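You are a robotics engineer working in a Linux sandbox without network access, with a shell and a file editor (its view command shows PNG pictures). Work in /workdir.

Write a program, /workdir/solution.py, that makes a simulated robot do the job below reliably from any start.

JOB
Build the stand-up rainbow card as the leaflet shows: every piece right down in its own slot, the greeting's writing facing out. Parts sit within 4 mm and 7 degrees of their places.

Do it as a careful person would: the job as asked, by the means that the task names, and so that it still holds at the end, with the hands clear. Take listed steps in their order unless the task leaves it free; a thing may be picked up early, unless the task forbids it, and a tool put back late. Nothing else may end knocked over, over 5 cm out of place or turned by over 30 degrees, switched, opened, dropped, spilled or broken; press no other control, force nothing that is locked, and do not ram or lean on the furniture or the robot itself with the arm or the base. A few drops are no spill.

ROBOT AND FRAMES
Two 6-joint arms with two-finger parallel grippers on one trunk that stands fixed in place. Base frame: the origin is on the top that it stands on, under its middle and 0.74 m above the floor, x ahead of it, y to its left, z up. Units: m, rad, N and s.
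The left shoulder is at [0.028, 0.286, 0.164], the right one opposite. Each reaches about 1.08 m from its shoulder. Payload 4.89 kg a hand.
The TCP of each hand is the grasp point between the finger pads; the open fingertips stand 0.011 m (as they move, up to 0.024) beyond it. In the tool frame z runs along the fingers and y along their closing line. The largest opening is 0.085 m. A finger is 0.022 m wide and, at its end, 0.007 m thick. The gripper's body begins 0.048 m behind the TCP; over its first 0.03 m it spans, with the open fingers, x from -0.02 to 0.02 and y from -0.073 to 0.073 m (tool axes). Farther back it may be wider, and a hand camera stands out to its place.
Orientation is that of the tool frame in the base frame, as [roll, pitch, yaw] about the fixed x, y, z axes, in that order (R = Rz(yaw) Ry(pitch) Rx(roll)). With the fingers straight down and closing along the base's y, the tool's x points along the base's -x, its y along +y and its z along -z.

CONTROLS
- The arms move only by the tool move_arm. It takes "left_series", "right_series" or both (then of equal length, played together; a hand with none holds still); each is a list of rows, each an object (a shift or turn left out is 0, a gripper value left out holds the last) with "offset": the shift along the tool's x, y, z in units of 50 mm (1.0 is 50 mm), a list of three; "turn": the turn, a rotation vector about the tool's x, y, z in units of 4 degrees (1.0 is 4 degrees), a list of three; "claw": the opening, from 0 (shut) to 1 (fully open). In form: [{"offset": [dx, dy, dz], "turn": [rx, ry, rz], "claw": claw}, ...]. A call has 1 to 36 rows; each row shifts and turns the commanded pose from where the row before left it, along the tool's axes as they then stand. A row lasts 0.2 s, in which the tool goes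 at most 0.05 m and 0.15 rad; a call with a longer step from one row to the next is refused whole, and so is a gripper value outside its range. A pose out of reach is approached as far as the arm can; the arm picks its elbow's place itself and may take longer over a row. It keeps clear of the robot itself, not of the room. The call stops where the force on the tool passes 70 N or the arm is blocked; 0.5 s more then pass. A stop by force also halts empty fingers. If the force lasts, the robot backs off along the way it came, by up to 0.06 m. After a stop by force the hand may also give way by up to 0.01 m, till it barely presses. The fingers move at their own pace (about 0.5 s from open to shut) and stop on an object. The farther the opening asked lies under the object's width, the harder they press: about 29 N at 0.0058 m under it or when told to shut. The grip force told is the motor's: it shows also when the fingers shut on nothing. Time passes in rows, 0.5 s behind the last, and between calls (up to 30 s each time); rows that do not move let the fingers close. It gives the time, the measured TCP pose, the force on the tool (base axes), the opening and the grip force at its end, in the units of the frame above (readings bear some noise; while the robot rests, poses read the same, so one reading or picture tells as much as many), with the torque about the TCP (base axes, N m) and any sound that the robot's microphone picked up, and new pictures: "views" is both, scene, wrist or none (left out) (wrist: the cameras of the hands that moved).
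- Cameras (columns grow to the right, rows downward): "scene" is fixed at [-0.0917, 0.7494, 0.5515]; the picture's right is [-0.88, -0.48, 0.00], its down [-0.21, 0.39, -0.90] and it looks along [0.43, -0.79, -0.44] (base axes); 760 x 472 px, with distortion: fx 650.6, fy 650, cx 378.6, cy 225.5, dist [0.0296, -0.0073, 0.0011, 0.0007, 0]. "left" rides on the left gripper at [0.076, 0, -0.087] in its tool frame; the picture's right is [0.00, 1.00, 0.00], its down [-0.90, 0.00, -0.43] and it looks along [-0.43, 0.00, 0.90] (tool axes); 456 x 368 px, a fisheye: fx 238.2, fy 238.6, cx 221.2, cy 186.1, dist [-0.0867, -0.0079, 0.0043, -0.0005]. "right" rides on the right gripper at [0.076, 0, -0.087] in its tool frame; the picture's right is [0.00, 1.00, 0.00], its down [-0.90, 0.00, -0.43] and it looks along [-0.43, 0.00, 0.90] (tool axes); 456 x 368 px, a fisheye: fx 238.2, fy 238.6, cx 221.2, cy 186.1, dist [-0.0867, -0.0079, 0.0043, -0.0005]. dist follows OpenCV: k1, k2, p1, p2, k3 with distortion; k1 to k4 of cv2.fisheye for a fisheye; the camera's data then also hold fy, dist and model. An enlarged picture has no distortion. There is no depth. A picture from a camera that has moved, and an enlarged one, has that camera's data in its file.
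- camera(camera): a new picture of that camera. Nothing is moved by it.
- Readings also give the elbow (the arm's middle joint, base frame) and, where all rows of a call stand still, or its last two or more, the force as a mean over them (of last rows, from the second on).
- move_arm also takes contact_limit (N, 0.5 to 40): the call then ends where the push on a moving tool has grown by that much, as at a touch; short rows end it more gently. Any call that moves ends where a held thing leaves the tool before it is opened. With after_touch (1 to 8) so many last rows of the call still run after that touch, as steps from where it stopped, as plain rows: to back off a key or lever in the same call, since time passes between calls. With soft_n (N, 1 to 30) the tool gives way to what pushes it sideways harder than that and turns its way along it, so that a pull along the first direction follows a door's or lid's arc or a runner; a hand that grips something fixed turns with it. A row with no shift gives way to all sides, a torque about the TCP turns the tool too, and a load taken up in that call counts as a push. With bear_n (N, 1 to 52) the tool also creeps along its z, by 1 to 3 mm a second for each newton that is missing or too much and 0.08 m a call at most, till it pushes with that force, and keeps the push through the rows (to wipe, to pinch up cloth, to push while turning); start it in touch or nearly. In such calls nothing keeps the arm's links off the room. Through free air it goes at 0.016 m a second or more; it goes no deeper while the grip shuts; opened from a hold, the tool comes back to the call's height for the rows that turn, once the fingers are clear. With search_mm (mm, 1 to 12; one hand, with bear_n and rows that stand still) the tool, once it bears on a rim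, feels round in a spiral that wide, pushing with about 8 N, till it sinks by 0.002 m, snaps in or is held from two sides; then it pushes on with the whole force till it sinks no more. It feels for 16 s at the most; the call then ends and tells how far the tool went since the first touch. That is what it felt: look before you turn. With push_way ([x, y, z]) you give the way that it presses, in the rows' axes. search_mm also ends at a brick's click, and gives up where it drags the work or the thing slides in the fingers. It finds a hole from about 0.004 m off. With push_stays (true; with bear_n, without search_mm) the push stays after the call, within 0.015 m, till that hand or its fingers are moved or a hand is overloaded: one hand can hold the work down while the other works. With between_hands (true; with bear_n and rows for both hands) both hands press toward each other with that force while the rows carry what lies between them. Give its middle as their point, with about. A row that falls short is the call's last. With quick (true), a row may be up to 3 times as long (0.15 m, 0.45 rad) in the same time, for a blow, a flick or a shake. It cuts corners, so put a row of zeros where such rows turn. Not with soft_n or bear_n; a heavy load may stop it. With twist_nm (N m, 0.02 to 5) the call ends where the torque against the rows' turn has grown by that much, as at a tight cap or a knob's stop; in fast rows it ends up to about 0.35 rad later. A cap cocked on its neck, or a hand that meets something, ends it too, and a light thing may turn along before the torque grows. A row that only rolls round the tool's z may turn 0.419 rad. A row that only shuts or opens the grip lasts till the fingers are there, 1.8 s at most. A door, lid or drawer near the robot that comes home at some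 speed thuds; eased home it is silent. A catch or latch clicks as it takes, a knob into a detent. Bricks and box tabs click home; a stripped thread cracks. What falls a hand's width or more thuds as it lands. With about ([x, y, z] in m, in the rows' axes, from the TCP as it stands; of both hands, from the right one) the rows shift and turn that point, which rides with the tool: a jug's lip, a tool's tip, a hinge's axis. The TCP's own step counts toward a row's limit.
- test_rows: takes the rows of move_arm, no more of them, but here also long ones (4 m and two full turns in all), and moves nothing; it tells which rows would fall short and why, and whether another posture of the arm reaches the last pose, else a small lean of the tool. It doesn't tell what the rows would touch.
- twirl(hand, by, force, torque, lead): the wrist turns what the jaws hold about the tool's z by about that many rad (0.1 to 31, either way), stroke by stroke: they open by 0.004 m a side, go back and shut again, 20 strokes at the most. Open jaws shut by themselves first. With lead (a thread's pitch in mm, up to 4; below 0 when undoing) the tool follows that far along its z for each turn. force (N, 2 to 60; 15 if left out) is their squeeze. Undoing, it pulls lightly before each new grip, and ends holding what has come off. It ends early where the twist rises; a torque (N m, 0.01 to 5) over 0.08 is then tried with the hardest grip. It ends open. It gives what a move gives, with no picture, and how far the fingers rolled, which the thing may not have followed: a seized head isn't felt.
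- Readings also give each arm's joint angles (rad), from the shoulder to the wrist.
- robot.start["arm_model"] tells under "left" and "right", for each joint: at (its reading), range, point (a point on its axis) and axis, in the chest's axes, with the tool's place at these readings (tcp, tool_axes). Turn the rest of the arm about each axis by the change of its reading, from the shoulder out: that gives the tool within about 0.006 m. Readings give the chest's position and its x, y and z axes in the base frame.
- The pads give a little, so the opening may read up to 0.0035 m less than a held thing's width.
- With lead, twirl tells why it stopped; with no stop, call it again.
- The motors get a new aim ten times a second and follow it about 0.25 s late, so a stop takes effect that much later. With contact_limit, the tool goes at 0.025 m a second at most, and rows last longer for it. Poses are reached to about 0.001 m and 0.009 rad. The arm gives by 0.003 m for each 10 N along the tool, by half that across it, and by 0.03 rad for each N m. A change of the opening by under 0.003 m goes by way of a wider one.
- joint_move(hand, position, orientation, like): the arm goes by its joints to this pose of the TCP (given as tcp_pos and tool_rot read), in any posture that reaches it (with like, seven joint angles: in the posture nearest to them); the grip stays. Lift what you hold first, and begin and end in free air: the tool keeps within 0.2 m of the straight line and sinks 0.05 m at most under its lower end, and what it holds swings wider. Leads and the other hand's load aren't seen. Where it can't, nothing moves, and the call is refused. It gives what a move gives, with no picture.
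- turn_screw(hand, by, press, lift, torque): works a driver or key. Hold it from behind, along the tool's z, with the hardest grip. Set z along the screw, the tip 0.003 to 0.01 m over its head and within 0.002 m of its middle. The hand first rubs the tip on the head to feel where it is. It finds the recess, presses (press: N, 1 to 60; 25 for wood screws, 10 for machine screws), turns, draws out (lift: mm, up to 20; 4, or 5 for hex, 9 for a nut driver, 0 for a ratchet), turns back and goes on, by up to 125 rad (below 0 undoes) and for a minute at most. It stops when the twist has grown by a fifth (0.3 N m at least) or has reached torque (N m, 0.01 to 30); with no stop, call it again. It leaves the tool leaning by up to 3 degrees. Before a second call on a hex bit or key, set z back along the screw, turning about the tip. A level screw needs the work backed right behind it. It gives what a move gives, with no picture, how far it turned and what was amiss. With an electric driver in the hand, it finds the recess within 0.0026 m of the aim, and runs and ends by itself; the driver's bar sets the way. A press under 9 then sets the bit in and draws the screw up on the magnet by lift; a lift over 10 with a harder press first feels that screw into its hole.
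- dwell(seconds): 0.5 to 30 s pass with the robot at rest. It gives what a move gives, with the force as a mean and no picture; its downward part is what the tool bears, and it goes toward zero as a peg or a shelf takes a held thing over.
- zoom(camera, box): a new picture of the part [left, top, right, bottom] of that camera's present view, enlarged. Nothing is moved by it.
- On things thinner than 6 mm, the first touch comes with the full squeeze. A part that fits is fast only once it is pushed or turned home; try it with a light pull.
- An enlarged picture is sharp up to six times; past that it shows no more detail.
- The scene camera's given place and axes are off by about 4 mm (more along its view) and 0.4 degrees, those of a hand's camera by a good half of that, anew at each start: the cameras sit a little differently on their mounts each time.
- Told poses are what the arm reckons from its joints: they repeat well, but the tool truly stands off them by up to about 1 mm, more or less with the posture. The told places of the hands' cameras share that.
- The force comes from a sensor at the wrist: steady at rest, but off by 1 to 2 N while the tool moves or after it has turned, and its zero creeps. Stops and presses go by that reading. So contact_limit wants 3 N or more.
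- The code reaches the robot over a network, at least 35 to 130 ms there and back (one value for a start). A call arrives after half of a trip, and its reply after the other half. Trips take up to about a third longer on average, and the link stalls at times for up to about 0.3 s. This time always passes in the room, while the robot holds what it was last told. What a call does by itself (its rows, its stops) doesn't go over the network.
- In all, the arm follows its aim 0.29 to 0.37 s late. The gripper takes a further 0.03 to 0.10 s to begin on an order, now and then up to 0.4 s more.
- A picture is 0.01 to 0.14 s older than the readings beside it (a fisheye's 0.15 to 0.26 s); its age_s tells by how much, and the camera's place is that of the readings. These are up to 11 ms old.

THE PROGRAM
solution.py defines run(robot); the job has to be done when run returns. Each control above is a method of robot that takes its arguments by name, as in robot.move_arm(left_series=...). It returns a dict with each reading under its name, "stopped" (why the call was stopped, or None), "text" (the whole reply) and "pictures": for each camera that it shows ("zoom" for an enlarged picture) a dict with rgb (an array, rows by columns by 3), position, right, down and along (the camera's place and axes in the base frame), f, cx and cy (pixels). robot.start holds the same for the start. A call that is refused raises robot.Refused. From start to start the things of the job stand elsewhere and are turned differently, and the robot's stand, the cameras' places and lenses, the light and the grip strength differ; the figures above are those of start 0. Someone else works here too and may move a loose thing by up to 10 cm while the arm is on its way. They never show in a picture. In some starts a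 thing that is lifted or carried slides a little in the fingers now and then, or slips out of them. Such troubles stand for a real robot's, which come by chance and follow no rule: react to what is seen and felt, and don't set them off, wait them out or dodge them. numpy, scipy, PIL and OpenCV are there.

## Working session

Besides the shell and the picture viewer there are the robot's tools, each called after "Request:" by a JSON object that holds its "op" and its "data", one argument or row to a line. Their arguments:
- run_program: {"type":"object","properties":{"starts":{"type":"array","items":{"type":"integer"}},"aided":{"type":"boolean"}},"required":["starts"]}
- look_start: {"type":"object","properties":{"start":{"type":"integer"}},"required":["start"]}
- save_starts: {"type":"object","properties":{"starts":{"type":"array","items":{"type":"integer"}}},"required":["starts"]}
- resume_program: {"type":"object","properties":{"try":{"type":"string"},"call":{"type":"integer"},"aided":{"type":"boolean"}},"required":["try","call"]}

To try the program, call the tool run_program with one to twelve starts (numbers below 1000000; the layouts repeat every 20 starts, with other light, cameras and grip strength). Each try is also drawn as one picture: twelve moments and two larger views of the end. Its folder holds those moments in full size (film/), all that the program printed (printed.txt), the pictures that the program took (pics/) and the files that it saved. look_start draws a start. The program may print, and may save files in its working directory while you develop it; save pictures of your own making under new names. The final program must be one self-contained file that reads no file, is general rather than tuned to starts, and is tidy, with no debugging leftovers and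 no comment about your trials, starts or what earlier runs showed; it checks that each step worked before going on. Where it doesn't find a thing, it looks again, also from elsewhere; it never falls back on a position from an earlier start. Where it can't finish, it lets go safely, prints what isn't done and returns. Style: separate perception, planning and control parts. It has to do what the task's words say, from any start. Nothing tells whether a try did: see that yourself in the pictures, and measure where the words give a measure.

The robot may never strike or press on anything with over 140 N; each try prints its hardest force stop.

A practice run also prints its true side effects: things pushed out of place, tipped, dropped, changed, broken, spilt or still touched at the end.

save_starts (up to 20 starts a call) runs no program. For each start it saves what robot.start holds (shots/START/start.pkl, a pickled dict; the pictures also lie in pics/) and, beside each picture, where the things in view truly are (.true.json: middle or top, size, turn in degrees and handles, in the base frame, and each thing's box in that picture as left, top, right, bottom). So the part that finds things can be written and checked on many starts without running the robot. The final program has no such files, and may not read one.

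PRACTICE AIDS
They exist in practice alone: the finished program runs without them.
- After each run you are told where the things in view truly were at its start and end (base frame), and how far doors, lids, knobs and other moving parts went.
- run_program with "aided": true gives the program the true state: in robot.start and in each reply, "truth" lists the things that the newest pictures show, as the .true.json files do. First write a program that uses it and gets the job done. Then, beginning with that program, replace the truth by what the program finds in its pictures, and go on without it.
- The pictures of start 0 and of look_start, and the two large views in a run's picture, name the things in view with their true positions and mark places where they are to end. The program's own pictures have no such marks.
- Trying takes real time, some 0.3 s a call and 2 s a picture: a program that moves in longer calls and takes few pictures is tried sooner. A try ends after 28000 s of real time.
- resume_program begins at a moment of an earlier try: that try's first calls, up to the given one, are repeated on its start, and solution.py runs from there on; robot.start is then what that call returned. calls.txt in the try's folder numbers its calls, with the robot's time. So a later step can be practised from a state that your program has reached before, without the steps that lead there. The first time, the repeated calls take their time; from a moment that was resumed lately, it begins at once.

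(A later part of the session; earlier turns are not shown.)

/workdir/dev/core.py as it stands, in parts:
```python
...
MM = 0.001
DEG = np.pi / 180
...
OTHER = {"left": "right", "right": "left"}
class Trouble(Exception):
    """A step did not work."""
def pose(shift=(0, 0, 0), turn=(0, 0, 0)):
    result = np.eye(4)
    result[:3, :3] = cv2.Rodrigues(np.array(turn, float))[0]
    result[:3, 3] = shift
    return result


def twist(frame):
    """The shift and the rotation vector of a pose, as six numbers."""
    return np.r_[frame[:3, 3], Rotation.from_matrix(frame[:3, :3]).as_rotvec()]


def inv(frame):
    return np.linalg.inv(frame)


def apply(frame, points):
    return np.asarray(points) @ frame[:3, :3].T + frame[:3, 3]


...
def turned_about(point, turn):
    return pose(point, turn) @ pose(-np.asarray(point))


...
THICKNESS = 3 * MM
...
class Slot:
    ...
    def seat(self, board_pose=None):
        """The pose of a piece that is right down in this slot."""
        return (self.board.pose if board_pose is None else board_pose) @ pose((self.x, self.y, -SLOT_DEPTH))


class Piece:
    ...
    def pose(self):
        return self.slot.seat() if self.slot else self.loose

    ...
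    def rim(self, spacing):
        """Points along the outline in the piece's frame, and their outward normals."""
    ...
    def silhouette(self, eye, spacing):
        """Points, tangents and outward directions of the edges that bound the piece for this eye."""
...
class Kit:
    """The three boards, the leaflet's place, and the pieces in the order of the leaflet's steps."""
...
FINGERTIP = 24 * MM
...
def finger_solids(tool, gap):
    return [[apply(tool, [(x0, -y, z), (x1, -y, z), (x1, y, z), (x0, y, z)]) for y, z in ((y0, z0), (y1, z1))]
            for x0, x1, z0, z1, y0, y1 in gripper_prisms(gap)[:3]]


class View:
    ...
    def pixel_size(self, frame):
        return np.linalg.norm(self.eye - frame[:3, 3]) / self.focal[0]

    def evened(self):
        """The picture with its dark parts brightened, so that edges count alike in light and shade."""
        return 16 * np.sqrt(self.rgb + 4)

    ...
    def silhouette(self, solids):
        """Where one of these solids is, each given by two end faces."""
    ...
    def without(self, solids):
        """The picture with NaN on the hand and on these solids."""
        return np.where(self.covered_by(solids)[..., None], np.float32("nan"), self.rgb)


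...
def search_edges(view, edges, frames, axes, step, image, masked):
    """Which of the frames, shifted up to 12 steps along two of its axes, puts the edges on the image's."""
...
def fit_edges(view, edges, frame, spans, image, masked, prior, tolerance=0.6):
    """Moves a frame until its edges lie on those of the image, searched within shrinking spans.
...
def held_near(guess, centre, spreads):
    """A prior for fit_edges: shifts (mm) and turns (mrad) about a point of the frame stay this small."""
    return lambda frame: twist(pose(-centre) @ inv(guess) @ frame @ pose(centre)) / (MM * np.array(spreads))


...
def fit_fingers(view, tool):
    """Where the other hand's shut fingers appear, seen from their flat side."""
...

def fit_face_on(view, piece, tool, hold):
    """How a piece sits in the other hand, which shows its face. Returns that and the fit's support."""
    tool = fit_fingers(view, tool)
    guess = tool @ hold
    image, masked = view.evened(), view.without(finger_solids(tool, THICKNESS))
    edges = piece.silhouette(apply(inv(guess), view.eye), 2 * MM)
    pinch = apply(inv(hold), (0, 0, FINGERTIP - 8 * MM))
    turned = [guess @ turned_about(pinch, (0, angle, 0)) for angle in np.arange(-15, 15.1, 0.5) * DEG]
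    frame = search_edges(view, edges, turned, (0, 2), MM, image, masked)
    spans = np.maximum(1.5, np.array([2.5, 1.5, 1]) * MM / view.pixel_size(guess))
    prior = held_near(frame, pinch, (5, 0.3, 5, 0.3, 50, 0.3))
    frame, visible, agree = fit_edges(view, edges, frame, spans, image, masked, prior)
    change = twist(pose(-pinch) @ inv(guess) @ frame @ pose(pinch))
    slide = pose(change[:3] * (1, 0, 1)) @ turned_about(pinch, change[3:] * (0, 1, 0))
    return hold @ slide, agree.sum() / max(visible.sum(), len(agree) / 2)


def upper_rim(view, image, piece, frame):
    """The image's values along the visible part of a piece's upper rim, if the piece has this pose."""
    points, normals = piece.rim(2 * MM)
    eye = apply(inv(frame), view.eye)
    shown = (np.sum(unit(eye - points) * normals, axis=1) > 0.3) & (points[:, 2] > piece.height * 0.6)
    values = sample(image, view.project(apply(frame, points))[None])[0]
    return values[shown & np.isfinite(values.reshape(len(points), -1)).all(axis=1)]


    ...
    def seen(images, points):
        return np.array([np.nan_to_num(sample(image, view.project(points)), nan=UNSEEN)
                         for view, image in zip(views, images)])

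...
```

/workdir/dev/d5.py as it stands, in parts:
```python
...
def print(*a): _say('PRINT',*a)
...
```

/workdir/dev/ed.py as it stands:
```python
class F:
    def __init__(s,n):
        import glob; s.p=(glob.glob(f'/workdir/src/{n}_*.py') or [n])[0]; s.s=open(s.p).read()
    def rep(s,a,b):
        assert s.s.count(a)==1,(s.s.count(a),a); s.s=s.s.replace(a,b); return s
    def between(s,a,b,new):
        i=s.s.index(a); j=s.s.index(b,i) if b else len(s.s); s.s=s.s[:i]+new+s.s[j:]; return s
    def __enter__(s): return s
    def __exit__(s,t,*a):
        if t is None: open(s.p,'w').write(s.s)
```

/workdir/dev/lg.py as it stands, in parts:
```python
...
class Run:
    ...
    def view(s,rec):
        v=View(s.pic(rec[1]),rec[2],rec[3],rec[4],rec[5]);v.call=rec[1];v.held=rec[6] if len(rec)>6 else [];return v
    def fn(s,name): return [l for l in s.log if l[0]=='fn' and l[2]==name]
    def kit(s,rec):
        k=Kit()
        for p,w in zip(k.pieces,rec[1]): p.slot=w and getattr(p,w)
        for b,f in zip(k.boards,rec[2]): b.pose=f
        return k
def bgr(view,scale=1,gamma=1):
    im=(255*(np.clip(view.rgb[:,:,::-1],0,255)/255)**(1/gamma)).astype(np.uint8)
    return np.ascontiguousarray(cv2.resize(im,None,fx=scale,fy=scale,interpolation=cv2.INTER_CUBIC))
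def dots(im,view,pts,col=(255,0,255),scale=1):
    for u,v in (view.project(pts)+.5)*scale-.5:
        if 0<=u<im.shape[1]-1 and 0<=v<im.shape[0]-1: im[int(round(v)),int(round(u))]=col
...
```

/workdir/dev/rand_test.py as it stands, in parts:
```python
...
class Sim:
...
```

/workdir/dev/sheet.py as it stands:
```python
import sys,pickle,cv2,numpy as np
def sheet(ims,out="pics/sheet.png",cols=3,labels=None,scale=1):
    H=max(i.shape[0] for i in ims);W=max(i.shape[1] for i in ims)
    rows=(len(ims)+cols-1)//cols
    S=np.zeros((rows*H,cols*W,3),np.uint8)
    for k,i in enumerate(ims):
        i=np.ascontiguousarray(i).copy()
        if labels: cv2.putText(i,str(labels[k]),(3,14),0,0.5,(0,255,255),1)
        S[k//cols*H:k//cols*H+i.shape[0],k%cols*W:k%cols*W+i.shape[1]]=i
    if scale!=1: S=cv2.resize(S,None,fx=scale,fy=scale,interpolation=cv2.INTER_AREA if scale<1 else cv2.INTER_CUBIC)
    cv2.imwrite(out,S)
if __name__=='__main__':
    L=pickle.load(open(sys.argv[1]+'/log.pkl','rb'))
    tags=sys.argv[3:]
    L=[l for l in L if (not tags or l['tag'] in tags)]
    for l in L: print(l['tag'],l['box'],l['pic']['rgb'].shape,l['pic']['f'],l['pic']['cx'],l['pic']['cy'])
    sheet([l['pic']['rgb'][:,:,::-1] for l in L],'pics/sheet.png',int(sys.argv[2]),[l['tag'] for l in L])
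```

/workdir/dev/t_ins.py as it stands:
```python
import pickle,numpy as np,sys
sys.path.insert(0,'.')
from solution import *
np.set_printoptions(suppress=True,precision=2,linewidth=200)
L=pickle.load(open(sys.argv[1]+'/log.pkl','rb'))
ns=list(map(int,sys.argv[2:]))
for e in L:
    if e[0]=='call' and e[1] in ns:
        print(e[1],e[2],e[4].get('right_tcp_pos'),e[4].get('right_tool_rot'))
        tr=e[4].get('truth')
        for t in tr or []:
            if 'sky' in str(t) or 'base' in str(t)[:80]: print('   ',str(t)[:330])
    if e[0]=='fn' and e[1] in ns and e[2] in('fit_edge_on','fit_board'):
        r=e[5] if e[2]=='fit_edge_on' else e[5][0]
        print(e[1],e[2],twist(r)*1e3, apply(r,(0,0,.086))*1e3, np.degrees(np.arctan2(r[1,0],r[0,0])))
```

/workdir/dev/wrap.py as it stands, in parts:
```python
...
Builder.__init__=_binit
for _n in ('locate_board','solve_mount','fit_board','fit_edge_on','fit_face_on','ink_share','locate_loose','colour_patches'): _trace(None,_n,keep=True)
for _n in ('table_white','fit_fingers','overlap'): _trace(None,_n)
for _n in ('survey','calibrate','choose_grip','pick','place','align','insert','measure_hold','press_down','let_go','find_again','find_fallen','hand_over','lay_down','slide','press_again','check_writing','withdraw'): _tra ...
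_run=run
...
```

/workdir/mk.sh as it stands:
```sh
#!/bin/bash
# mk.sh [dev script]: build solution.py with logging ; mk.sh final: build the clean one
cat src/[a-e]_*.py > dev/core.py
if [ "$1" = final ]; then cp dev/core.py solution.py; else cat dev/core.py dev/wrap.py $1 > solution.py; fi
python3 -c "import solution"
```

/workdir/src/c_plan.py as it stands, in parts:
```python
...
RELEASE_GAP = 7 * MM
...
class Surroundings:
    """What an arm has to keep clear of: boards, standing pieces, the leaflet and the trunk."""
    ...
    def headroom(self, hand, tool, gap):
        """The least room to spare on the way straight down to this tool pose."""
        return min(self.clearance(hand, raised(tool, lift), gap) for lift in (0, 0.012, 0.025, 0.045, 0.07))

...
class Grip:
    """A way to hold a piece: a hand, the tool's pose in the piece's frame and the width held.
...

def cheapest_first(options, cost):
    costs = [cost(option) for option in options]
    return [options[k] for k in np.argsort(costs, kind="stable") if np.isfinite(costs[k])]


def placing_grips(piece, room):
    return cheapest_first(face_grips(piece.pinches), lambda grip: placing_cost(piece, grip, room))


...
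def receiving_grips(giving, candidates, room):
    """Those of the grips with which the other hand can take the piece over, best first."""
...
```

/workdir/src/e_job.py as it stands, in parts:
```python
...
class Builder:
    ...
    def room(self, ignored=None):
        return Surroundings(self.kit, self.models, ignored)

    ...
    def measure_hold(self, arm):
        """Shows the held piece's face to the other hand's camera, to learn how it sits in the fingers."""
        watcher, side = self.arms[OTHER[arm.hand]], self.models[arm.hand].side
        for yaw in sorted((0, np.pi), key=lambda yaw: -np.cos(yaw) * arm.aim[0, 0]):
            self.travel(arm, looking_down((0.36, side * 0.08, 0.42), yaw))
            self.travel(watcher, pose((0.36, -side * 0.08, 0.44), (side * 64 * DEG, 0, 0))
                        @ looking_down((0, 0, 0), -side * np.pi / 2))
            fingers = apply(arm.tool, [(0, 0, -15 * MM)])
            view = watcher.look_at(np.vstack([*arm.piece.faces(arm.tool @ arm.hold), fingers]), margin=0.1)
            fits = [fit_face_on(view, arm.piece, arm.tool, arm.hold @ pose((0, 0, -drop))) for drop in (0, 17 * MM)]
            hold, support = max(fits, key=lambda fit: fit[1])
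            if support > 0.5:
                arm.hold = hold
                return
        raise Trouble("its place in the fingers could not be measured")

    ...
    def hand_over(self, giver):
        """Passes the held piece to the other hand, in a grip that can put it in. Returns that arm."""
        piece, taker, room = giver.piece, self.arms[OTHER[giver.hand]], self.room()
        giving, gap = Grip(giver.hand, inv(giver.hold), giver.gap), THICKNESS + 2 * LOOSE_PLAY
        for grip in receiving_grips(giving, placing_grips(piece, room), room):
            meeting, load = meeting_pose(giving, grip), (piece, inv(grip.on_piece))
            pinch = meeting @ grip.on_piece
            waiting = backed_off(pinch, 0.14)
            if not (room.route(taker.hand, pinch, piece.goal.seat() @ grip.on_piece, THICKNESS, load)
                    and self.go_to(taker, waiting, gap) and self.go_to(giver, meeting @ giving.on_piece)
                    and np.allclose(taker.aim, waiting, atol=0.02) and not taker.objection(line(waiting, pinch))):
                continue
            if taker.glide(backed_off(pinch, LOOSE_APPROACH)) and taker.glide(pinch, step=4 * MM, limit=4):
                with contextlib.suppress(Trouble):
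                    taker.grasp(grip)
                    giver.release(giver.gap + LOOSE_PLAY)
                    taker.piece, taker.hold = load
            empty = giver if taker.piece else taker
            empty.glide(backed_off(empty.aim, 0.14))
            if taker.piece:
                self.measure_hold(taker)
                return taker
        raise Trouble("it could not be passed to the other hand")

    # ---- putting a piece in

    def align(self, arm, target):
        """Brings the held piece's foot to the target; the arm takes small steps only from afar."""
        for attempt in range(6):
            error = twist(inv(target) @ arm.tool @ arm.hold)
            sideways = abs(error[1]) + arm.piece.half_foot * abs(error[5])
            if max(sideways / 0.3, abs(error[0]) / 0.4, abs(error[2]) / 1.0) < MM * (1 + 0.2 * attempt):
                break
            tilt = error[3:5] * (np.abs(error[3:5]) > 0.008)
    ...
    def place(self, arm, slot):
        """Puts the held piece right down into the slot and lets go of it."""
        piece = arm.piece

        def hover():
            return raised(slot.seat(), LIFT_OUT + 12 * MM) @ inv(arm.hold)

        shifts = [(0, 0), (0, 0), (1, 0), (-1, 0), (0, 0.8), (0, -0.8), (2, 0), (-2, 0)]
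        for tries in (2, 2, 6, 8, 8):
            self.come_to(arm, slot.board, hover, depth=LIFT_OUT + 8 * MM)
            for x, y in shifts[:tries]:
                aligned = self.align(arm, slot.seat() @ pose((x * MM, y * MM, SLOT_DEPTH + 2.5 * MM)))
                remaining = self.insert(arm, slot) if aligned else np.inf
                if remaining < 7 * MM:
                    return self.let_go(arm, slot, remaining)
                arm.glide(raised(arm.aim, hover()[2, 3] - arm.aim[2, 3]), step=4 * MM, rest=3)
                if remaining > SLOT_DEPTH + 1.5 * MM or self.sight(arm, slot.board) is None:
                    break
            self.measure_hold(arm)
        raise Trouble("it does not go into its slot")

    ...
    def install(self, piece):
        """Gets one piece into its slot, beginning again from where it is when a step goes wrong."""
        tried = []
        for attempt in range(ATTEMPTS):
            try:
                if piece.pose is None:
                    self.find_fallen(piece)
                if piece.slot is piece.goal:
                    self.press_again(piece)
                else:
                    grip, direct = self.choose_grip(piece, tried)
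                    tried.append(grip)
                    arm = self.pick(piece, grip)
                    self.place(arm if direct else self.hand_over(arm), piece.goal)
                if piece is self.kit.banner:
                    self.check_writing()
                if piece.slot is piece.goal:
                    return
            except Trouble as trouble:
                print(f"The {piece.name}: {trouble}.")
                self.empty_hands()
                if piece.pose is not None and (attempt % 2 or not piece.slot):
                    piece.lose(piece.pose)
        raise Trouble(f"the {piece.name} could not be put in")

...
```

```bash
cd /workdir && ls runs/029_start13/pics | tr '\n' ' ' | cut -c1-1500; echo; ls runs/029_start13; cat dev/t_face.py; cat dev/lg.py | head -50
```

```text
000_left.json 000_left.png 000_right.json 000_right.png 000_scene.json 000_scene.png 004_left.json 004_left.png 005_right.json 005_right.png 006_zoom.json 006_zoom.png 007_zoom.json 007_zoom.png 008_zoom.json 008_zoom.png 012_zoom.json 012_zoom.png 014_zoom.json 014_zoom.png 017_zoom.json 017_zoom.png 019_zoom.json 019_zoom.png 022_zoom.json 022_zoom.png 024_zoom.json 024_zoom.png 031_zoom.json 031_zoom.png 033_zoom.json 033_zoom.png 036_zoom.json 036_zoom.png 038_zoom.json 038_zoom.png 041_zoom.json 041_zoom.png 043_zoom.json 043_zoom.png 050_zoom.json 050_zoom.png 053_zoom.json 053_zoom.png 069_left.json 069_left.png 070_right.json 070_right.png 074_zoom.json 074_zoom.png 077_zoom.json 077_zoom.png 081_zoom.json 081_zoom.png 110_zoom.json 110_zoom.png 115_zoom.json 115_zoom.png 122_zoom.json 122_zoom.png 124_zoom.json 124_zoom.png 138_zoom.json 138_zoom.png 140_zoom.json 140_zoom.png 147_zoom.json 147_zoom.png 149_zoom.json 149_zoom.png 164_zoom.json 164_zoom.png 167_zoom.json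 167_zoom.png 169_zoom.json 169_zoom.png 183_left.json 183_left.png 184_right.json 184_right.png 188_zoom.json 188_zoom.png 191_zoom.json 191_zoom.png 194_zoom.json 194_zoom.png 206_left.json 206_left.png 207_right.json 207_right.png 210_zoom.json 210_zoom.png 213_zoom.json 213_zoom.png 216_zoom.json 216_zoom.png 250_zoom.json 250_zoom.png 255_zoom.json 255_zoom.png 257_zoom.json 257_zoom.png 264_zoom.json 264_zoom.png 269_zoom.json 269_zoom.png 274_zoom.json 274_zoom.png 280_zoom.json 280_zoom.png 282

calls.txt
film
film.png
log.pkl
pics
printed.txt
solution.py
trace.txt
from lg import *
import time
n=0;bad=0
for d in sorted(glob.glob('runs/02[1-8]_*')):
    if not os.path.exists(d+'/log.pkl'): continue
    r=Run(d[5:8]+':'+d.split('start')[1]);K={p.name:p for p in Kit().pieces}
    for l in r.fn('fit_face_on'):
        v=r.view(l[3][0]);p=K[l[3][1][1]];t=time.time()
        h,s=max((fit_face_on(v,p,l[3][2],l[3][3]@pose((0,0,-q))) for q in (0,.017)),key=lambda f:f[1]);n+=1
        e=np.abs(apply(h,p.points)-apply(l[5][0],p.points)).max()*1e3
        if e>.7 or s<.55: print(d[5:],l[1],p.name,'%.1f'%e,'%.2f %.2f'%(s,l[5][1]))
print(n,time.time()-t)

K=Kit();p=K.pieces[-1]
for n,yaw in ((516,0),(516,np.pi),(521,0),(521,np.pi)):
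    f=f'runs/027_start3322/pics/{n}_zoom';P=json.load(open(f+'.json'));P['rgb']=cv2.imread(f+'.png')[:,:,::-1]
    W=pose((0.36,-.08,.44),(64*DEG,0,0))@looking_down((0,0,0),-np.pi/2);T=looking_down((.36,.08,.42),yaw)
    v=View(P,W@pose(np.array([77.55,1.37,-88.33])*MM,np.array([-346.04,-348.39,1537.12])*MM),np.ones(3),W,.007)
    H=inv(face_grips([(.021,.152,0)])[0].on_piece)
    for q in (0,.017):
        h,s=fit_face_on(v,p,T,H@pose((0,0,-q)));print(n,yaw>1,q,twist(inv(H)@h)*1e3,round(s,2))
import glob,json,pickle,sys,os
from core import *
import core
from sheet import sheet
np.set_printoptions(suppress=True,linewidth=220,precision=2)
class Run:
    def __init__(s,name):
        a,_,b=str(name).partition(":");s.dir=glob.glob(f"runs/{int(a):03d}_start{b or chr(42)}")[0]
        s.log=pickle.load(open(s.dir+'/log.pkl','rb'))
        s.calls={l[1]:l for l in s.log if l[0]=='call'}
        files=sorted((f for f in glob.glob(s.dir+'/pics/*.png') if not os.path.basename(f).startswith('000')),key=lambda f:int(os.path.basename(f).split('_')[0]))
        ns=[n for n,l in s.calls.items() if l[2] in('zoom','camera')]
        s.files=dict(zip(ns[::-1],files[::-1]))
    def pic(s,n):
        p=json.load(open(s.files[n][:-4]+'.json'));p['rgb']=cv2.imread(s.files[n])[:,:,::-1];return p
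    def view(s,rec):
        v=View(s.pic(rec[1]),rec[2],rec[3],rec[4],rec[5]);v.call=rec[1];v.held=rec[6] if len(rec)>6 else [];return v
    def fn(s,name): return [l for l in s.log if l[0]=='fn' and l[2]==name]
    def kit(s,rec):
        k=Kit()
        for p,w in zip(k.pieces,rec[1]): p.slot=w and getattr(p,w)
        for b,f in zip(k.boards,rec[2]): b.pose=f
        return k
def bgr(view,scale=1,gamma=1):
    im=(255*(np.clip(view.rgb[:,:,::-1],0,255)/255)**(1/gamma)).astype(np.uint8)
    return np.ascontiguousarray(cv2.resize(im,None,fx=scale,fy=scale,interpolation=cv2.INTER_CUBIC))
def dots(im,view,pts,col=(255,0,255),scale=1):
    for u,v in (view.project(pts)+.5)*scale-.5:
        if 0<=u<im.shape[1]-1 and 0<=v<im.shape[0]-1: im[int(round(v)),int(round(u))]=col
def draw_board(im,view,board,frame,pieces=(),scale=1):
    dots(im,view,apply(frame,board_edges(board,apply(inv(frame),view.eye))[0]),(255,0,255),scale)
    for p in pieces:
        if p.slot and p.slot.board is board:
            for y in (-1.5e-3,1.5e-3): dots(im,view,apply(frame@pose((p.slot.x,p.slot.y+y,-SLOT_DEPTH)),p.rim(2e-3)[0]),(255,255,0),scale)
def topview(view,frame,half=(.125,.135),res=.0005,step=10,z=0):
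    xs=np.arange(-half[0],half[0],res);ys=np.arange(half[1],-half[1],-res)
    X,Y=np.meshgrid(xs,ys);im=np.nan_to_num(sample(view.rgb,view.project(apply(frame,np.dstack([X,Y,0*X+z])))))
    im=np.ascontiguousarray(np.clip(im,0,255).astype(np.uint8)[:,:,::-1]);ov=im.copy()
    if step:
        for v in np.arange(-300,300,step):
            i=int(round((v/1e3-xs[0])/res));j=int(round((ys[0]-v/1e3)/res))
            cv2.line(ov,(i,0),(i,2000),(255,255,0),1);cv2.line(ov,(0,j),(2000,j),(255,255,0),1)
        im=cv2.addWeighted(im,.85,ov,.15,0)
        for v in np.arange(-300,300,step*2):
            i=int(round((v/1e3-xs[0])/res));j=int(round((ys[0]-v/1e3)/res))
            cv2.putText(im,str(v),(i,10),0,.35,(0,255,255));cv2.putText(im,str(v),(0,j),0,.35,(0,255,255))
    return im
```

```bash
cd /workdir && cat > dev/t_flip.py <<'E'
from lg import *
ims=[]
for nm,ns in (('29:13',(89,94,214,261)),('29:3',(87,))):
    r=Run(nm);p=Kit().pieces[-1]
    for n in ns:
        ls=[l for l in r.fn('fit_face_on') if l[1]==n];l=max(ls,key=lambda l:l[5][1])
        v=r.view(l[3][0]);im=bgr(v)
        for F,c in ((ls[0][3][3],(0,0,255)),(l[5][0],(255,0,255))): dots(im,v,apply(l[3][2]@F,p.rim(.0005)[0]),c)
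        ims.append(cv2.resize(im,(int(im.shape[1]*400/im.shape[0]),400),interpolation=cv2.INTER_AREA))
cv2.imwrite('dev/m1.png',np.hstack([ims[0],ims[1],ims[3],ims[4]]))
E
python3 dev/t_flip.py; python3 dev/t_ins.py runs/029_start13 219 221 225 227 266 268 275 282| cut -c1-170;  sed -n '/^\[266 /,/^\[276 /p' runs/029_start13/trace.txt | cut -c1-170
```

```text
219 zoom None None
    {'name': 'slotted card base', 'centre': [0.242, 0.069, 0.01], 'size': [0.21, 0.145, 0.019], 'yaw': -41.0, 'tilt': 0, 'foot_top_z': [0.0, 0.019]}
    {'name': 'sky panel', 'centre': [0.282, 0.114, 0.277], 'size': [0.2, 0.003, 0.172], 'yaw': -41.0, 'tilt': 1, 'foot_top_z': [0.19, 0.364]}
219 fit_board [ 242.44   68.81   18.83    0.     -0.14 -710.87] [242.42  68.81 104.83] -40.729949952821556
219 fit_board [ 242.44   68.81   18.83    0.     -0.14 -710.87] [242.42  68.81 104.83] -40.729876950548324
219 fit_edge_on [ 281.94  113.36  191.53   -4.79    1.71 -711.12] [282.22 113.69 277.53] -40.74439367827489
221 zoom None None
    {'name': 'slotted card base', 'centre': [0.242, 0.069, 0.01], 'size': [0.21, 0.145, 0.019], 'yaw': -41.0, 'tilt': 0, 'foot_top_z': [0.0, 0.019]}
    {'name': 'sky panel', 'centre': [0.282, 0.114, 0.126], 'size': [0.2, 0.003, 0.172], 'yaw': -41.0, 'tilt': 1, 'foot_top_z': [0.039, 0.213]}
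221 fit_board [ 242.08   68.81   18.95    0.14   -0.22 -711.03] [242.05  68.81 104.95] -40.73902369290532
221 fit_board [ 242.08   68.81   18.95    0.14   -0.22 -711.03] [242.05  68.81 104.95] -40.738899488874694
225 move_arm [0.2489, 0.1426, 0.2139] [3.14, -0.34, -0.709]
    {'name': 'slotted card base', 'centre': [0.242, 0.069, 0.01], 'size': [0.21, 0.145, 0.019], 'yaw': -41.0, 'tilt': 0, 'foot_top_z': [0.0, 0.019]}
    {'name': 'sky panel', 'centre': [0.28, 0.115, 0.104], 'size': [0.2, 0.003, 0.172], 'yaw': -40.0, 'tilt': 1, 'foot_top_z': [0.016, 0.191]}
227 zoom None None
    {'name': 'slotted card base', 'centre': [0.242, 0.069, 0.01], 'size': [0.21, 0.145, 0.019], 'yaw': -41.0, 'tilt': 0, 'foot_top_z': [0.0, 0.019]}
    {'name': 'sky panel', 'centre': [0.28, 0.115, 0.126], 'size': [0.2, 0.003, 0.172], 'yaw': -40.0, 'tilt': 1, 'foot_top_z': [0.038, 0.214]}
227 fit_board [ 242.18   68.62   19.06   -0.05   -0.18 -711.71] [242.17  68.63 105.06] -40.77776227957864
227 fit_board [ 242.18   68.62   19.06   -0.05   -0.18 -711.71] [242.17  68.63 105.06] -40.777734163026494
266 zoom None None
    {'name': 'slotted card base', 'centre': [0.242, 0.069, 0.01], 'size': [0.21, 0.145, 0.019], 'yaw': -41.0, 'tilt': 0, 'foot_top_z': [0.0, 0.019]}
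    {'name': 'sky panel', 'centre': [0.281, 0.114, 0.278], 'size': [0.2, 0.003, 0.172], 'yaw': -41.0, 'tilt': 1, 'foot_top_z': [0.19, 0.365]}
266 fit_board [ 242.85   69.14   18.71    0.15   -0.13 -709.71] [242.83  69.13 104.71] -40.66311637484779
266 fit_board [ 242.85   69.14   18.71    0.15   -0.14 -709.71] [242.83  69.13 104.71] -40.66322988535937
266 fit_edge_on [ 281.03  114.19  192.3     5.83    4.88 -708.3 ] [281.24 113.58 278.3 ] -40.582054928076374
268 zoom None None
    {'name': 'slotted card base', 'centre': [0.242, 0.069, 0.01], 'size': [0.21, 0.145, 0.019], 'yaw': -41.0, 'tilt': 0, 'foot_top_z': [0.0, 0.019]}
    {'name': 'sky panel', 'centre': [0.281, 0.115, 0.126], 'size': [0.2, 0.003, 0.172], 'yaw': -41.0, 'tilt': 1, 'foot_top_z': [0.038, 0.214]}
268 fit_board [ 242.35   68.83   18.86    0.3    -0.27 -710.1 ] [242.32  68.81 104.86] -40.685613190996555
268 fit_board [ 242.35   68.83   18.86    0.3    -0.27 -710.09] [242.32  68.81 104.86] -40.685297940090926
275 zoom None None
    {'name': 'slotted card base', 'centre': [0.242, 0.069, 0.01], 'size': [0.21, 0.145, 0.019], 'yaw': -41.0, 'tilt': 0, 'foot_top_z': [0.0, 0.019]}
    {'name': 'sky panel', 'centre': [0.28, 0.115, 0.126], 'size': [0.2, 0.003, 0.172], 'yaw': -41.0, 'tilt': 2, 'foot_top_z': [0.037, 0.214]}
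275 fit_board [ 242.32   68.38   19.01    0.03   -0.25 -712.1 ] [242.3   68.38 105.01] -40.8005015625401
275 fit_board [ 242.32   68.38   19.01    0.03   -0.25 -712.11] [242.3   68.38 105.01] -40.800726833824335
282 zoom None None
    {'name': 'slotted card base', 'centre': [0.242, 0.069, 0.01], 'size': [0.21, 0.145, 0.019], 'yaw': -41.0, 'tilt': 0, 'foot_top_z': [0.0, 0.019]}
    {'name': 'sky panel', 'centre': [0.28, 0.115, 0.123], 'size': [0.2, 0.003, 0.172], 'yaw': -41.0, 'tilt': 2, 'foot_top_z': [0.033, 0.212]}
282 fit_board [ 242.22   68.87   18.81    0.27   -0.13 -710.37] [242.21  68.85 104.81] -40.701144997048225
282 fit_board [ 242.22   68.87   18.81    0.27   -0.13 -710.37] [242.21  68.85 104.81] -40.70120436735555
[266 491.2]   fit_board card base -> ([ 242.85   69.14   18.71    0.15   -0.13 -709.71], 0.9685) cpu 0.0
[266 491.2]   fit_board card base -> ([ 242.85   69.14   18.71    0.15   -0.14 -709.71], 0.9685) cpu 0.0
[266 491.2]   edge_on [ 0.   -0.04 -0.   -0.04 -0.   -0.24]
[267 494.3]    move r 11  [248.7 141.7 236.5] F [-0.73, 0.13, -1.19] gap 0.0027 19.5 
[268 494.3]   fit_board card base -> ([ 242.35   68.83   18.86    0.3    -0.27 -710.1 ], 0.9671) cpu 0.0
[268 494.3]   fit_board card base -> ([ 242.35   68.83   18.86    0.3    -0.27 -710.09], 0.9671) cpu 0.0
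[269 497.1]    move r 10 3.5 [248.5 142.  217.6] F [0.29, -0.03, -0.96] gap 0.0027 19.5 
[270 499.4]    move r 8 3.5 [247.9 141.5 217.4] F [-0.02, -0.23, -0.88] gap 0.0027 18.7 
[271 501.6]    move r 8 3.5 [248.8 141.5 217.2] F [-0.68, 0.02, -0.3] gap 0.0027 20.1 
[271 501.6]   align -> True cpu 0.0
[272 503.3]    move r 5 4 [248.8 141.3 214.3] F [0.25, 0.13, -0.91] gap 0.0027 19.5 
[273 505.0]    move r 7 8 [249.  141.6 214.1] F [-0.1, -0.5, 0.6] gap 0.0027 19.9 stopped in row 6 (right hand): TOUCH
[273 505.0]   insert -> 0.0141 cpu 0.0
[274 507.5]    move r 9  [248.8 141.5 236.6] F [0.48, -0.41, -1.14] gap 0.0027 18.9 
[275 507.5]   fit_board card base -> ([ 242.32   68.38   19.01    0.03   -0.25 -712.1 ], 0.9671) cpu 0.1
[275 507.5]   fit_board card base -> ([ 242.32   68.38   19.01    0.03   -0.25 -712.11], 0.9671) cpu 0.1
[276 510.4]    move r 10 3.5 [249.6 141.3 218.3] F [-0.44, 0.27, 0.57] gap 0.0027 19.2 
```

View /workdir/dev/m1.png

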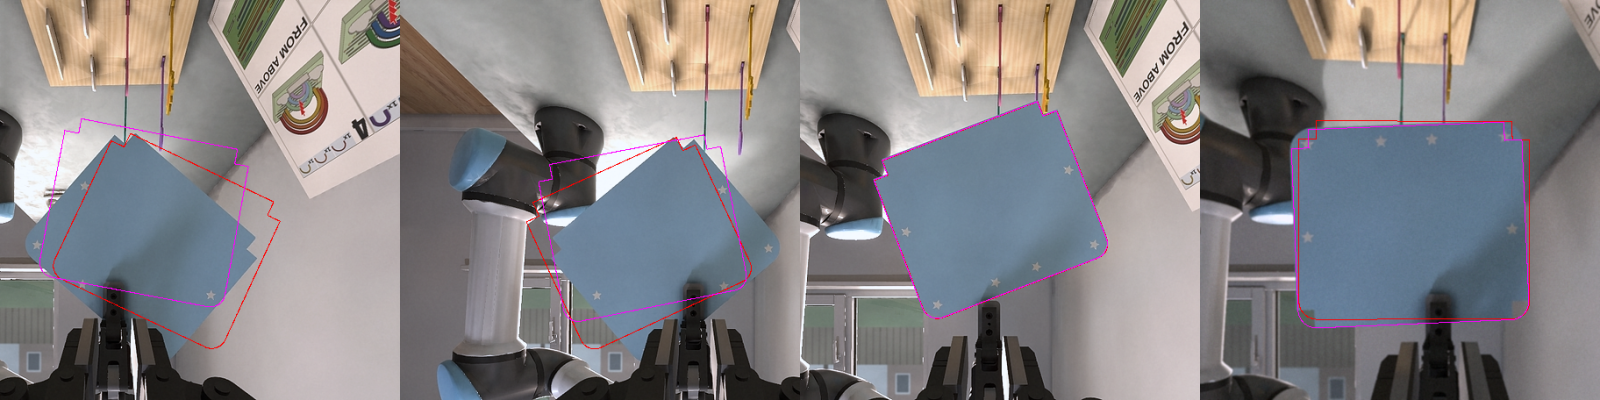

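```bash
cd /workdir/dev && python3 - <<'E'
from ed import F
with F('b') as f:
    f.between('def fit_face_on(','def upper_rim(','''def fit_face_on(view, piece, tool, hold, steps):
    """How a piece sits in the other hand, which shows its face. Returns that and the fit's support.

    The search begins with the first of these steps; the longer it is, the farther the search goes.
    """
    guess = frame = tool @ hold
    image, masked = view.evened(), view.without(finger_solids(tool, THICKNESS))
    pinch = apply(inv(hold), (0, 0, FINGERTIP - 8 * MM))
    for step in steps:
        edges = piece.silhouette(apply(inv(frame), view.eye), 2 * MM)
        angles = np.linspace(-15, 15, 61) * DEG * step / MM
        turned = [frame @ turned_about(pinch, (0, angle, 0)) for angle in angles]
        frame = search_edges(view, edges, turned, (0, 2), step, image, masked)
    spans = np.maximum(1.5, np.array([2.5, 1.5, 1]) * MM / view.pixel_size(guess))
    prior = held_near(frame, pinch, (5, 0.3, 5, 0.3, 50, 0.3))
    frame, visible, agree = fit_edges(view, edges, frame, spans, image, masked, prior)
    change = twist(pose(-pinch) @ inv(guess) @ frame @ pose(pinch))
    slide = pose(change[:3] * (1, 0, 1)) @ turned_about(pinch, change[3:] * (0, 1, 0))
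    return hold @ slide, agree.sum() / max(visible.sum(), len(agree) / 2)


def locate_held(view, piece, tool, hold):
    """A piece's pose in the other hand, where it may have slid, swung or be upside down; None if not seen."""
    tool = fit_fingers(view, tool)
    upside_down = hold @ turned_about((0, 0, piece.height / 2), (0, np.pi, 0))
    far = (max(2 * MM, piece.half_width / 25), MM)
    best, needed = None, 0.5
    for guess, steps in ((hold, (MM,)), (hold, far), (upside_down, far)):
        fit, support = fit_face_on(view, piece, tool, guess, steps)
        if support > needed:
            best, needed = fit, support + 0.03
    return best


''')
with F('c') as f:
    f.rep('''def cheapest_first(options, cost):''','''def is_sure(piece, grip, room):
    """Whether the fingers reach well onto the piece, and the hand can put it in like that."""
    x, _, z = apply(inv(grip.on_piece), piece.points).T
    tool = piece.goal.seat() @ grip.on_piece
    return (np.any((np.abs(x) < 8 * MM) & (z < FINGERTIP - 4 * MM))
            and room.headroom(grip.hand, tool, RELEASE_GAP) > -4 * MM)


def cheapest_first(options, cost):''')
with F('e') as f:
    f.between('            fits = [fit_face_on','                arm.hold = hold','''            hold = locate_held(view, arm.piece, arm.tool, arm.hold)
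            if hold is not None:
''')
    f.rep('''in a grip that can put it in. Returns that arm."""''','''in a grip that can put it in. False if it can't."""''')
    f.rep('''            if taker.piece:
                self.measure_hold(taker)
                return taker
        raise Trouble("it could not be passed to the other hand")
''','''            if taker.piece:
                return True
        return False

    def secure(self, arm):
        """Measures the arm's hold, and changes hands as long as it is a poor one. Returns the arm that holds."""
        self.measure_hold(arm)
        for _ in range(3):
            if is_sure(arm.piece, Grip(arm.hand, inv(arm.hold)), self.room()) or not self.hand_over(arm):
                break
            arm = self.arms[OTHER[arm.hand]]
            self.measure_hold(arm)
        return arm
''')
    f.rep('''            self.measure_hold(arm)
        raise Trouble("it does not go''','''            arm = self.secure(arm)
        raise Trouble("it does not go''')
    f.rep('''                    self.place(arm if direct else self.hand_over(arm), piece.goal)
''','''                    if not (direct or self.hand_over(arm)):
                        raise Trouble("it could not be passed to the other hand")
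                    self.place(arm if direct else self.secure(self.arms[OTHER[arm.hand]]), piece.goal)
''')
with F('/workdir/dev/wrap.py') as f:
    f.rep("'hand_over','lay_down','slide'","'hand_over','lay_down','secure'")
    f.rep("'table_white','fit_fingers','overlap'","'table_white','fit_fingers','overlap','is_sure'")
    f.rep("'fit_face_on','ink_share'","'fit_face_on','locate_held','ink_share'")
E
cd /workdir && ./mk.sh final && cat > dev/t_face2.py <<'E'
from lg import *
import time,collections
rng=np.random.default_rng(0)
n=0;res=collections.defaultdict(list);seen=set()
for d in sorted(glob.glob('runs/02[1-9]_*')):
    if not os.path.exists(d+'/log.pkl'): continue
    r=Run(d[5:8]+':'+d.split('start')[1]);K={p.name:p for p in Kit().pieces}
    for l in r.fn('fit_face_on'):
        if (d,l[1]) in seen: continue
        seen.add((d,l[1]))
        old=max((m[5] for m in r.fn('fit_face_on') if m[1]==l[1]),key=lambda f:f[1])
        v=r.view(l[3][0]);p=K[l[3][1][1]];t=time.time()
        h=locate_held(v,p,l[3][2],l[3][3]);n+=1;t=time.time()-t
        E=lambda a,b:999 if a is None or b is None else np.abs(apply(a,p.points)-apply(b,p.points)).max()*1e3
        x,_,z=apply(old[0] if h is None else h,p.points).T;bite=(FINGERTIP-z[np.abs(x)<.008].min(initial=1))*1e3
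        if E(h,old[0])>.7 or bite<6: print(d[5:],l[1],p.name,'%.1f'%E(h,old[0]),'old support %.2f'%old[1],'bite %.0f'%bite,flush=True)
        if h is not None and n%2:
            big=p.half_width>.095
            g=turned_about((0,0,.016),(0,rng.uniform(-25,25)*DEG,0))@pose((rng.uniform(-1,1)*(.04 if big else .012),0,-rng.uniform(0,.02)))@h
            res[p.name].append(int(min(E(locate_held(v,p,l[3][2],g),h),999)))
print(n,t);print(dict(res))
E
timeout 560 python3 dev/t_face2.py
```

```text
021_start16 248 purple arch 0.0 old support 0.92 bite -0
021_start9 771 blue arch 0.0 old support 0.94 bite 6
022_start16 255 purple arch 0.0 old support 0.99 bite 2
022_start16 388 green arch 0.0 old support 0.94 bite -2
022_start16 476 green arch 0.0 old support 0.89 bite 0
022_start16 553 yellow arch 0.0 old support 0.91 bite 6
022_start2 216 purple arch 0.0 old support 0.69 bite 2
022_start2 240 purple arch 0.0 old support 0.75 bite 2
022_start4 534 blue arch 0.0 old support 0.99 bite 6
022_start4 558 blue arch 0.0 old support 0.98 bite 6
022_start4 608 blue arch 0.0 old support 0.99 bite 6
022_start7 232 purple arch 0.0 old support 0.99 bite 1
022_start7 251 purple arch 0.0 old support 0.99 bite 1
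022_start7 270 purple arch 0.0 old support 0.99 bite 1
022_start9 442 yellow arch 0.0 old support 0.98 bite 5
023_start24 270 orange arch 0.0 old support 0.97 bite 4
023_start24 293 orange arch 0.0 old support 0.92 bite 4
023_start24 340 orange arch 0.0 old support 0.89 bite 4
023_start28 136 right cloud 0.0 old support 0.72 bite 5
023_start36 388 sun 0.0 old support 0.98 bite 1
024_start31 153 purple arch 0.0 old support 0.99 bite 1
024_start33 168 blue arch 0.0 old support 0.99 bite 4
024_start33 291 green arch 0.0 old support 1.00 bite 5
024_start34 186 blue arch 0.0 old support 0.99 bite 5
024_start37 187 blue arch 0.0 old support 0.98 bite 4
024_start39 151 purple arch 0.0 old support 0.99 bite 0
024_start39 202 purple arch 0.0 old support 0.96 bite 6
029_start13 89 sky panel 97.7 old support 0.20 bite 51
029_start13 94 sky panel 81.7 old support 0.22 bite 51
029_start13 214 sky panel 0.0 old support 0.90 bite -0
029_start13 237 sky panel 0.0 old support 0.90 bite -1
029_start13 261 sky panel 0.0 old support 0.90 bite -1
029_start13 310 sky panel 0.0 old support 0.91 bite -1
029_start3 87 sky panel 202.6 old support 0.87 bite 22
029_start3 114 sky panel 202.7 old support 0.85 bite 22
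029_start3 145 sky panel 197.3 old support 0.88 bite 19
029_start3 195 sky panel 200.7 old support 0.86 bite 19
029_start3 264 sky panel 200.4 old support 0.87 bite 19
029_start3 335 sky panel 200.1 old support 0.87 bite 19
029_start3 360 sky panel 210.3 old support 0.85 bite 20
029_start3 387 sky panel 210.3 old support 0.85 bite 20
029_start3 440 sky panel 211.3 old support 0.85 bite 20
029_start3 504 sky panel 212.2 old support 0.85 bite 20
029_start3 566 sky panel 212.4 old support 0.86 bite 20
147 1.9882829189300537
{'purple balloon': [0, 0, 0, 0, 0, 0, 0, 0], 'yellow arch': [0, 0, 0], 'teal balloon': [0, 0], 'sky panel': [0, 0, 0, 0, 0, 0, 0, 0, 0, 0, 0, 0, 0, 0, 0, 0, 0, 0, 0, 0, 0, 0, 0, 0, 0], 'right cloud': [0], 'purple arch': [0, 0, 0, 0], 'green arch': [0, 0, 0, 0], 'orange arch': [0, 0, 0, 0], 'sun': [0, 0, 0, 0], 'greeting banner': [0, 0, 0], 'blue arch': [0, 0, 0, 0, 0, 0], 'left cloud': [0, 0, 0], 'red arch': [0, 0, 0, 0, 0, 0, 0]}
```

```bash
cd /workdir/dev && python3 - <<'E'
from ed import F
with F('c') as f:
    f.between('def is_sure(','def cheapest_first','''def is_sure(piece, grip, room):
    """Whether the fingers reach far enough onto a piece of this size, and the hand can put it in like that."""
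    x, _, z = apply(inv(grip.on_piece), piece.rim(2 * MM)[0]).T
    return (np.any((np.abs(x) < 8 * MM) & (z < FINGERTIP - piece.height / 40))
            and room.headroom(grip.hand, piece.goal.seat() @ grip.on_piece, RELEASE_GAP) > -4 * MM)


''')
E
cd /workdir && ./mk.sh final && cat > dev/t_sure.py <<'E'
from lg import *
import rand_test
s=rand_test.Sim(0);seen=set();n=0
for d in sorted(glob.glob('runs/02[1-9]_*')):
    if not os.path.exists(d+'/log.pkl'): continue
    r=Run(d[5:8]+':'+d.split('start')[1])
    for l in r.fn('fit_face_on'):
        if (d,l[1]) in seen: continue
        seen.add((d,l[1]));n+=1
        old=max((m[5] for m in r.fn('fit_face_on') if m[1]==l[1]),key=lambda f:f[1])
        fb=[m for m in r.fn('fit_board') if m[1]<l[1]][-1];K=r.kit(fb[3][3]);p=[p for p in K.pieces if p.name==l[3][1][1]][0];p.slot=None
        K.leaflet=pose((.9,0,0));room=Surroundings(K,s.b.models)
        h=old[0] if 'sky' not in p.name else locate_held(r.view(l[3][0]),p,l[3][2],l[3][3])
        g=Grip('left' if l[3][2][1,3]>0 else 'right',inv(h))
        hr=room.headroom(g.hand,p.goal.seat()@g.on_piece,RELEASE_GAP)
        if not is_sure(p,g,room) or hr<-.001: print(d[5:],l[1],p.name,is_sure(p,g,room),'%.1f'%(hr*1e3),len(receiving_grips(g,placing_grips(p,room),room)))
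print(n)
E
timeout 560 python3 dev/t_sure.py
```

```text
Traceback (most recent call last):
  File "/workdir/dev/t_sure.py", line 13, in <module>
    h=old[0] if 'sky' not in p.name else locate_held(r.view(l[3][0]),p,l[3][2],l[3][3])
                                         ~~~~~~~~~~~^^^^^^^^^^^^^^^^^^^^^^^^^^^^^^^^^^^
  File "/workdir/dev/core.py", line 600, in locate_held
    fit, support = fit_face_on(view, piece, tool, guess, steps)
                   ~~~~~~~~~~~^^^^^^^^^^^^^^^^^^^^^^^^^^^^^^^^^
TypeError: Sim.__init__.<locals>.<lambda>() takes 4 positional arguments but 5 were given
```

```bash
cd /workdir && cat dev/rand_test.py; grep -n 'face_on' dev/plan_test.py dev/rand_test.py
```

```text
from plan_test import *
import io
def layout(k):
    if k<20: return truth(k)
    g=np.random.default_rng(k)
    while 1:
        dx=g.choice([0,0,-.05]);y0=np.clip(g.normal(.03,.085),-.15,.22)
        P=[pose((g.uniform(.15,.375+dx),y0+g.uniform(-.05,.05),.019),(0,0,g.uniform(-np.pi,np.pi))),
           pose((.343+dx+g.uniform(-.005,.005),y0+g.uniform(.23,.29),.019),(0,0,g.uniform(-98,-80)*DEG)),
           pose((.345+dx+g.uniform(-.007,.009),y0-g.uniform(.23,.29),.019),(0,0,g.uniform(-98,-80)*DEG))]
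        K=Kit();pts=[apply(p,ground_grid((0,0),1,.1,0).reshape(-1,3)*np.r_[b.size/2,0]) for b,p in zip(K.boards,P)]
        if min(cdist(pts[0],pts[1]).min(),cdist(pts[0],pts[2]).min())>.03 and np.linalg.norm(pts[0][:,:2],axis=1).min()>.07 and min(np.linalg.norm(q[:,:2]-(.06,s*.42),axis=1).min() for q in pts for s in(1,-1))>.1: return P
class Sim:
    def __init__(s,k):
        s.b=b=Builder(R(k%20));s.notes=[];s.rows=0;s.leaf=9
        for bd,p in zip(b.kit.boards,layout(k)): bd.pose=p
        b.kit.leaflet=pose((b.kit.boards[1].pose[0,3]+.155,0,0))
        for h,a in b.arms.items():
            a.aim=a.tool=looking_down((.4,.22*b.models[h].side,.42));a.gap=PICK_GAP
        room=b.room()
        def objection(a,path):
            m=b.models[a.hand]
            P=[m.posture(t) for t in [a.aim]+list(path)]
            if not all(P[1:]): return 'fall short reach'
            if np.abs(np.unwrap([p.roll for p in P if p])).max()>3.05: return 'fall short joint 6'
            if room.arm_clearance(a.hand,path,[b.arms[OTHER[a.hand]].aim])<.013: return 'fall short other arm'
            return ''
        def follow(a,path,gap=None,**k):
            o=objection(a,path)
            if o: s.notes.append('!'+o[11:]);return False
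            for t in path:
                p=b.models[a.hand].posture(t);x,_,z,r=np.vstack([p.lower,hand_outline(t,.007)]).T
                s.leaf=min(s.leaf,(np.maximum((room.leaflet[0,3]-x)*np.cos(27*DEG)+z*np.sin(27*DEG),z-.27)-r).min())
            a.aim=a.tool=path[-1];a.gap=a.gap if gap is None else gap;s.rows+=len(path);a.stopped=None;return True
        Arm.follow=follow;Arm.objection=objection
        Arm.set_gap=lambda a,g:setattr(a,'gap',g or THICKNESS)
        Arm.look_at=lambda *a,**k:1
        Builder.sight=lambda *a,**k:1
        core.fit_edge_on=lambda v,p,f:f;core.fit_face_on=lambda v,p,t,h:(h,1);core.piece_support=lambda *a:1;core.ink_share=lambda *a:.3
        def press(b,a,piece):
            try: PD(b,a,piece)
            except Trouble as e:
                if 'felt' not in str(e): raise
        Builder.press_down=press
        def choose(b,p,t):
            g,d=CG(b,p,t);s.notes.append(f"{g.hand[0]}{abs(np.degrees(np.arcsin(g.on_piece[2,0]))):.0f}"+('' if d else 'RELAY'));return g,d
        Builder.choose_grip=choose
        def ff(b,p): p.found(p.last_known)
        Builder.find_fallen=ff
        core.print=lambda t:s.notes.append('['+t[4:40]+']')
PD,CG=Builder.press_down,Builder.choose_grip
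if __name__=='__main__':
    core.ATTEMPTS=3
    for k in range(int(sys.argv[1]),int(sys.argv[2])):
        s=Sim(k);t0=time.time();ok='ok'
        try:
            for p in s.b.kit.pieces: s.b.install(p)
        except Trouble as e: ok='FAIL'
        P=s.b.kit.base.pose
        print(k,ok,'(%.2f %.2f %.0f)'%(P[0,3],P[1,3],np.degrees(twist(P)[5])),'leaf %.0f'%(s.leaf*1e3),*s.notes,round(time.time()-t0),flush=True)
dev/rand_test.py:39:        core.fit_edge_on=lambda v,p,f:f;core.fit_face_on=lambda v,p,t,h:(h,1);core.piece_support=lambda *a:1;core.ink_share=lambda *a:.3
```

```bash
cd /workdir && sed -i 's/core.fit_face_on=lambda v,p,t,h:(h,1)/core.locate_held=lambda v,p,t,h:h/' dev/rand_test.py && timeout 560 python3 dev/t_sure.py
```

```text
022_start16 388 green arch False 9.8 7
022_start16 476 green arch False 9.2 10
022_start4 534 blue arch True -2.4 8
022_start4 558 blue arch True -1.9 8
022_start4 583 blue arch True -2.1 8
022_start4 608 blue arch True -2.7 8
022_start4 626 blue arch True -2.4 8
023_start36 388 sun False 45.7 0
029_start13 214 sky panel False 101.9 0
029_start13 237 sky panel False 101.9 0
029_start13 261 sky panel False 101.9 0
029_start13 310 sky panel False 101.9 0
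029_start3 87 sky panel False -302.9 0
029_start3 114 sky panel False -302.8 0
029_start3 145 sky panel False -305.9 0
029_start3 195 sky panel False -305.9 0
029_start3 264 sky panel False -305.9 0
029_start3 335 sky panel False -305.7 0
029_start3 360 sky panel False -304.1 2
029_start3 387 sky panel False -304.0 2
029_start3 440 sky panel False -303.9 2
029_start3 504 sky panel False -303.2 2
029_start3 566 sky panel False -303.2 2
147
```

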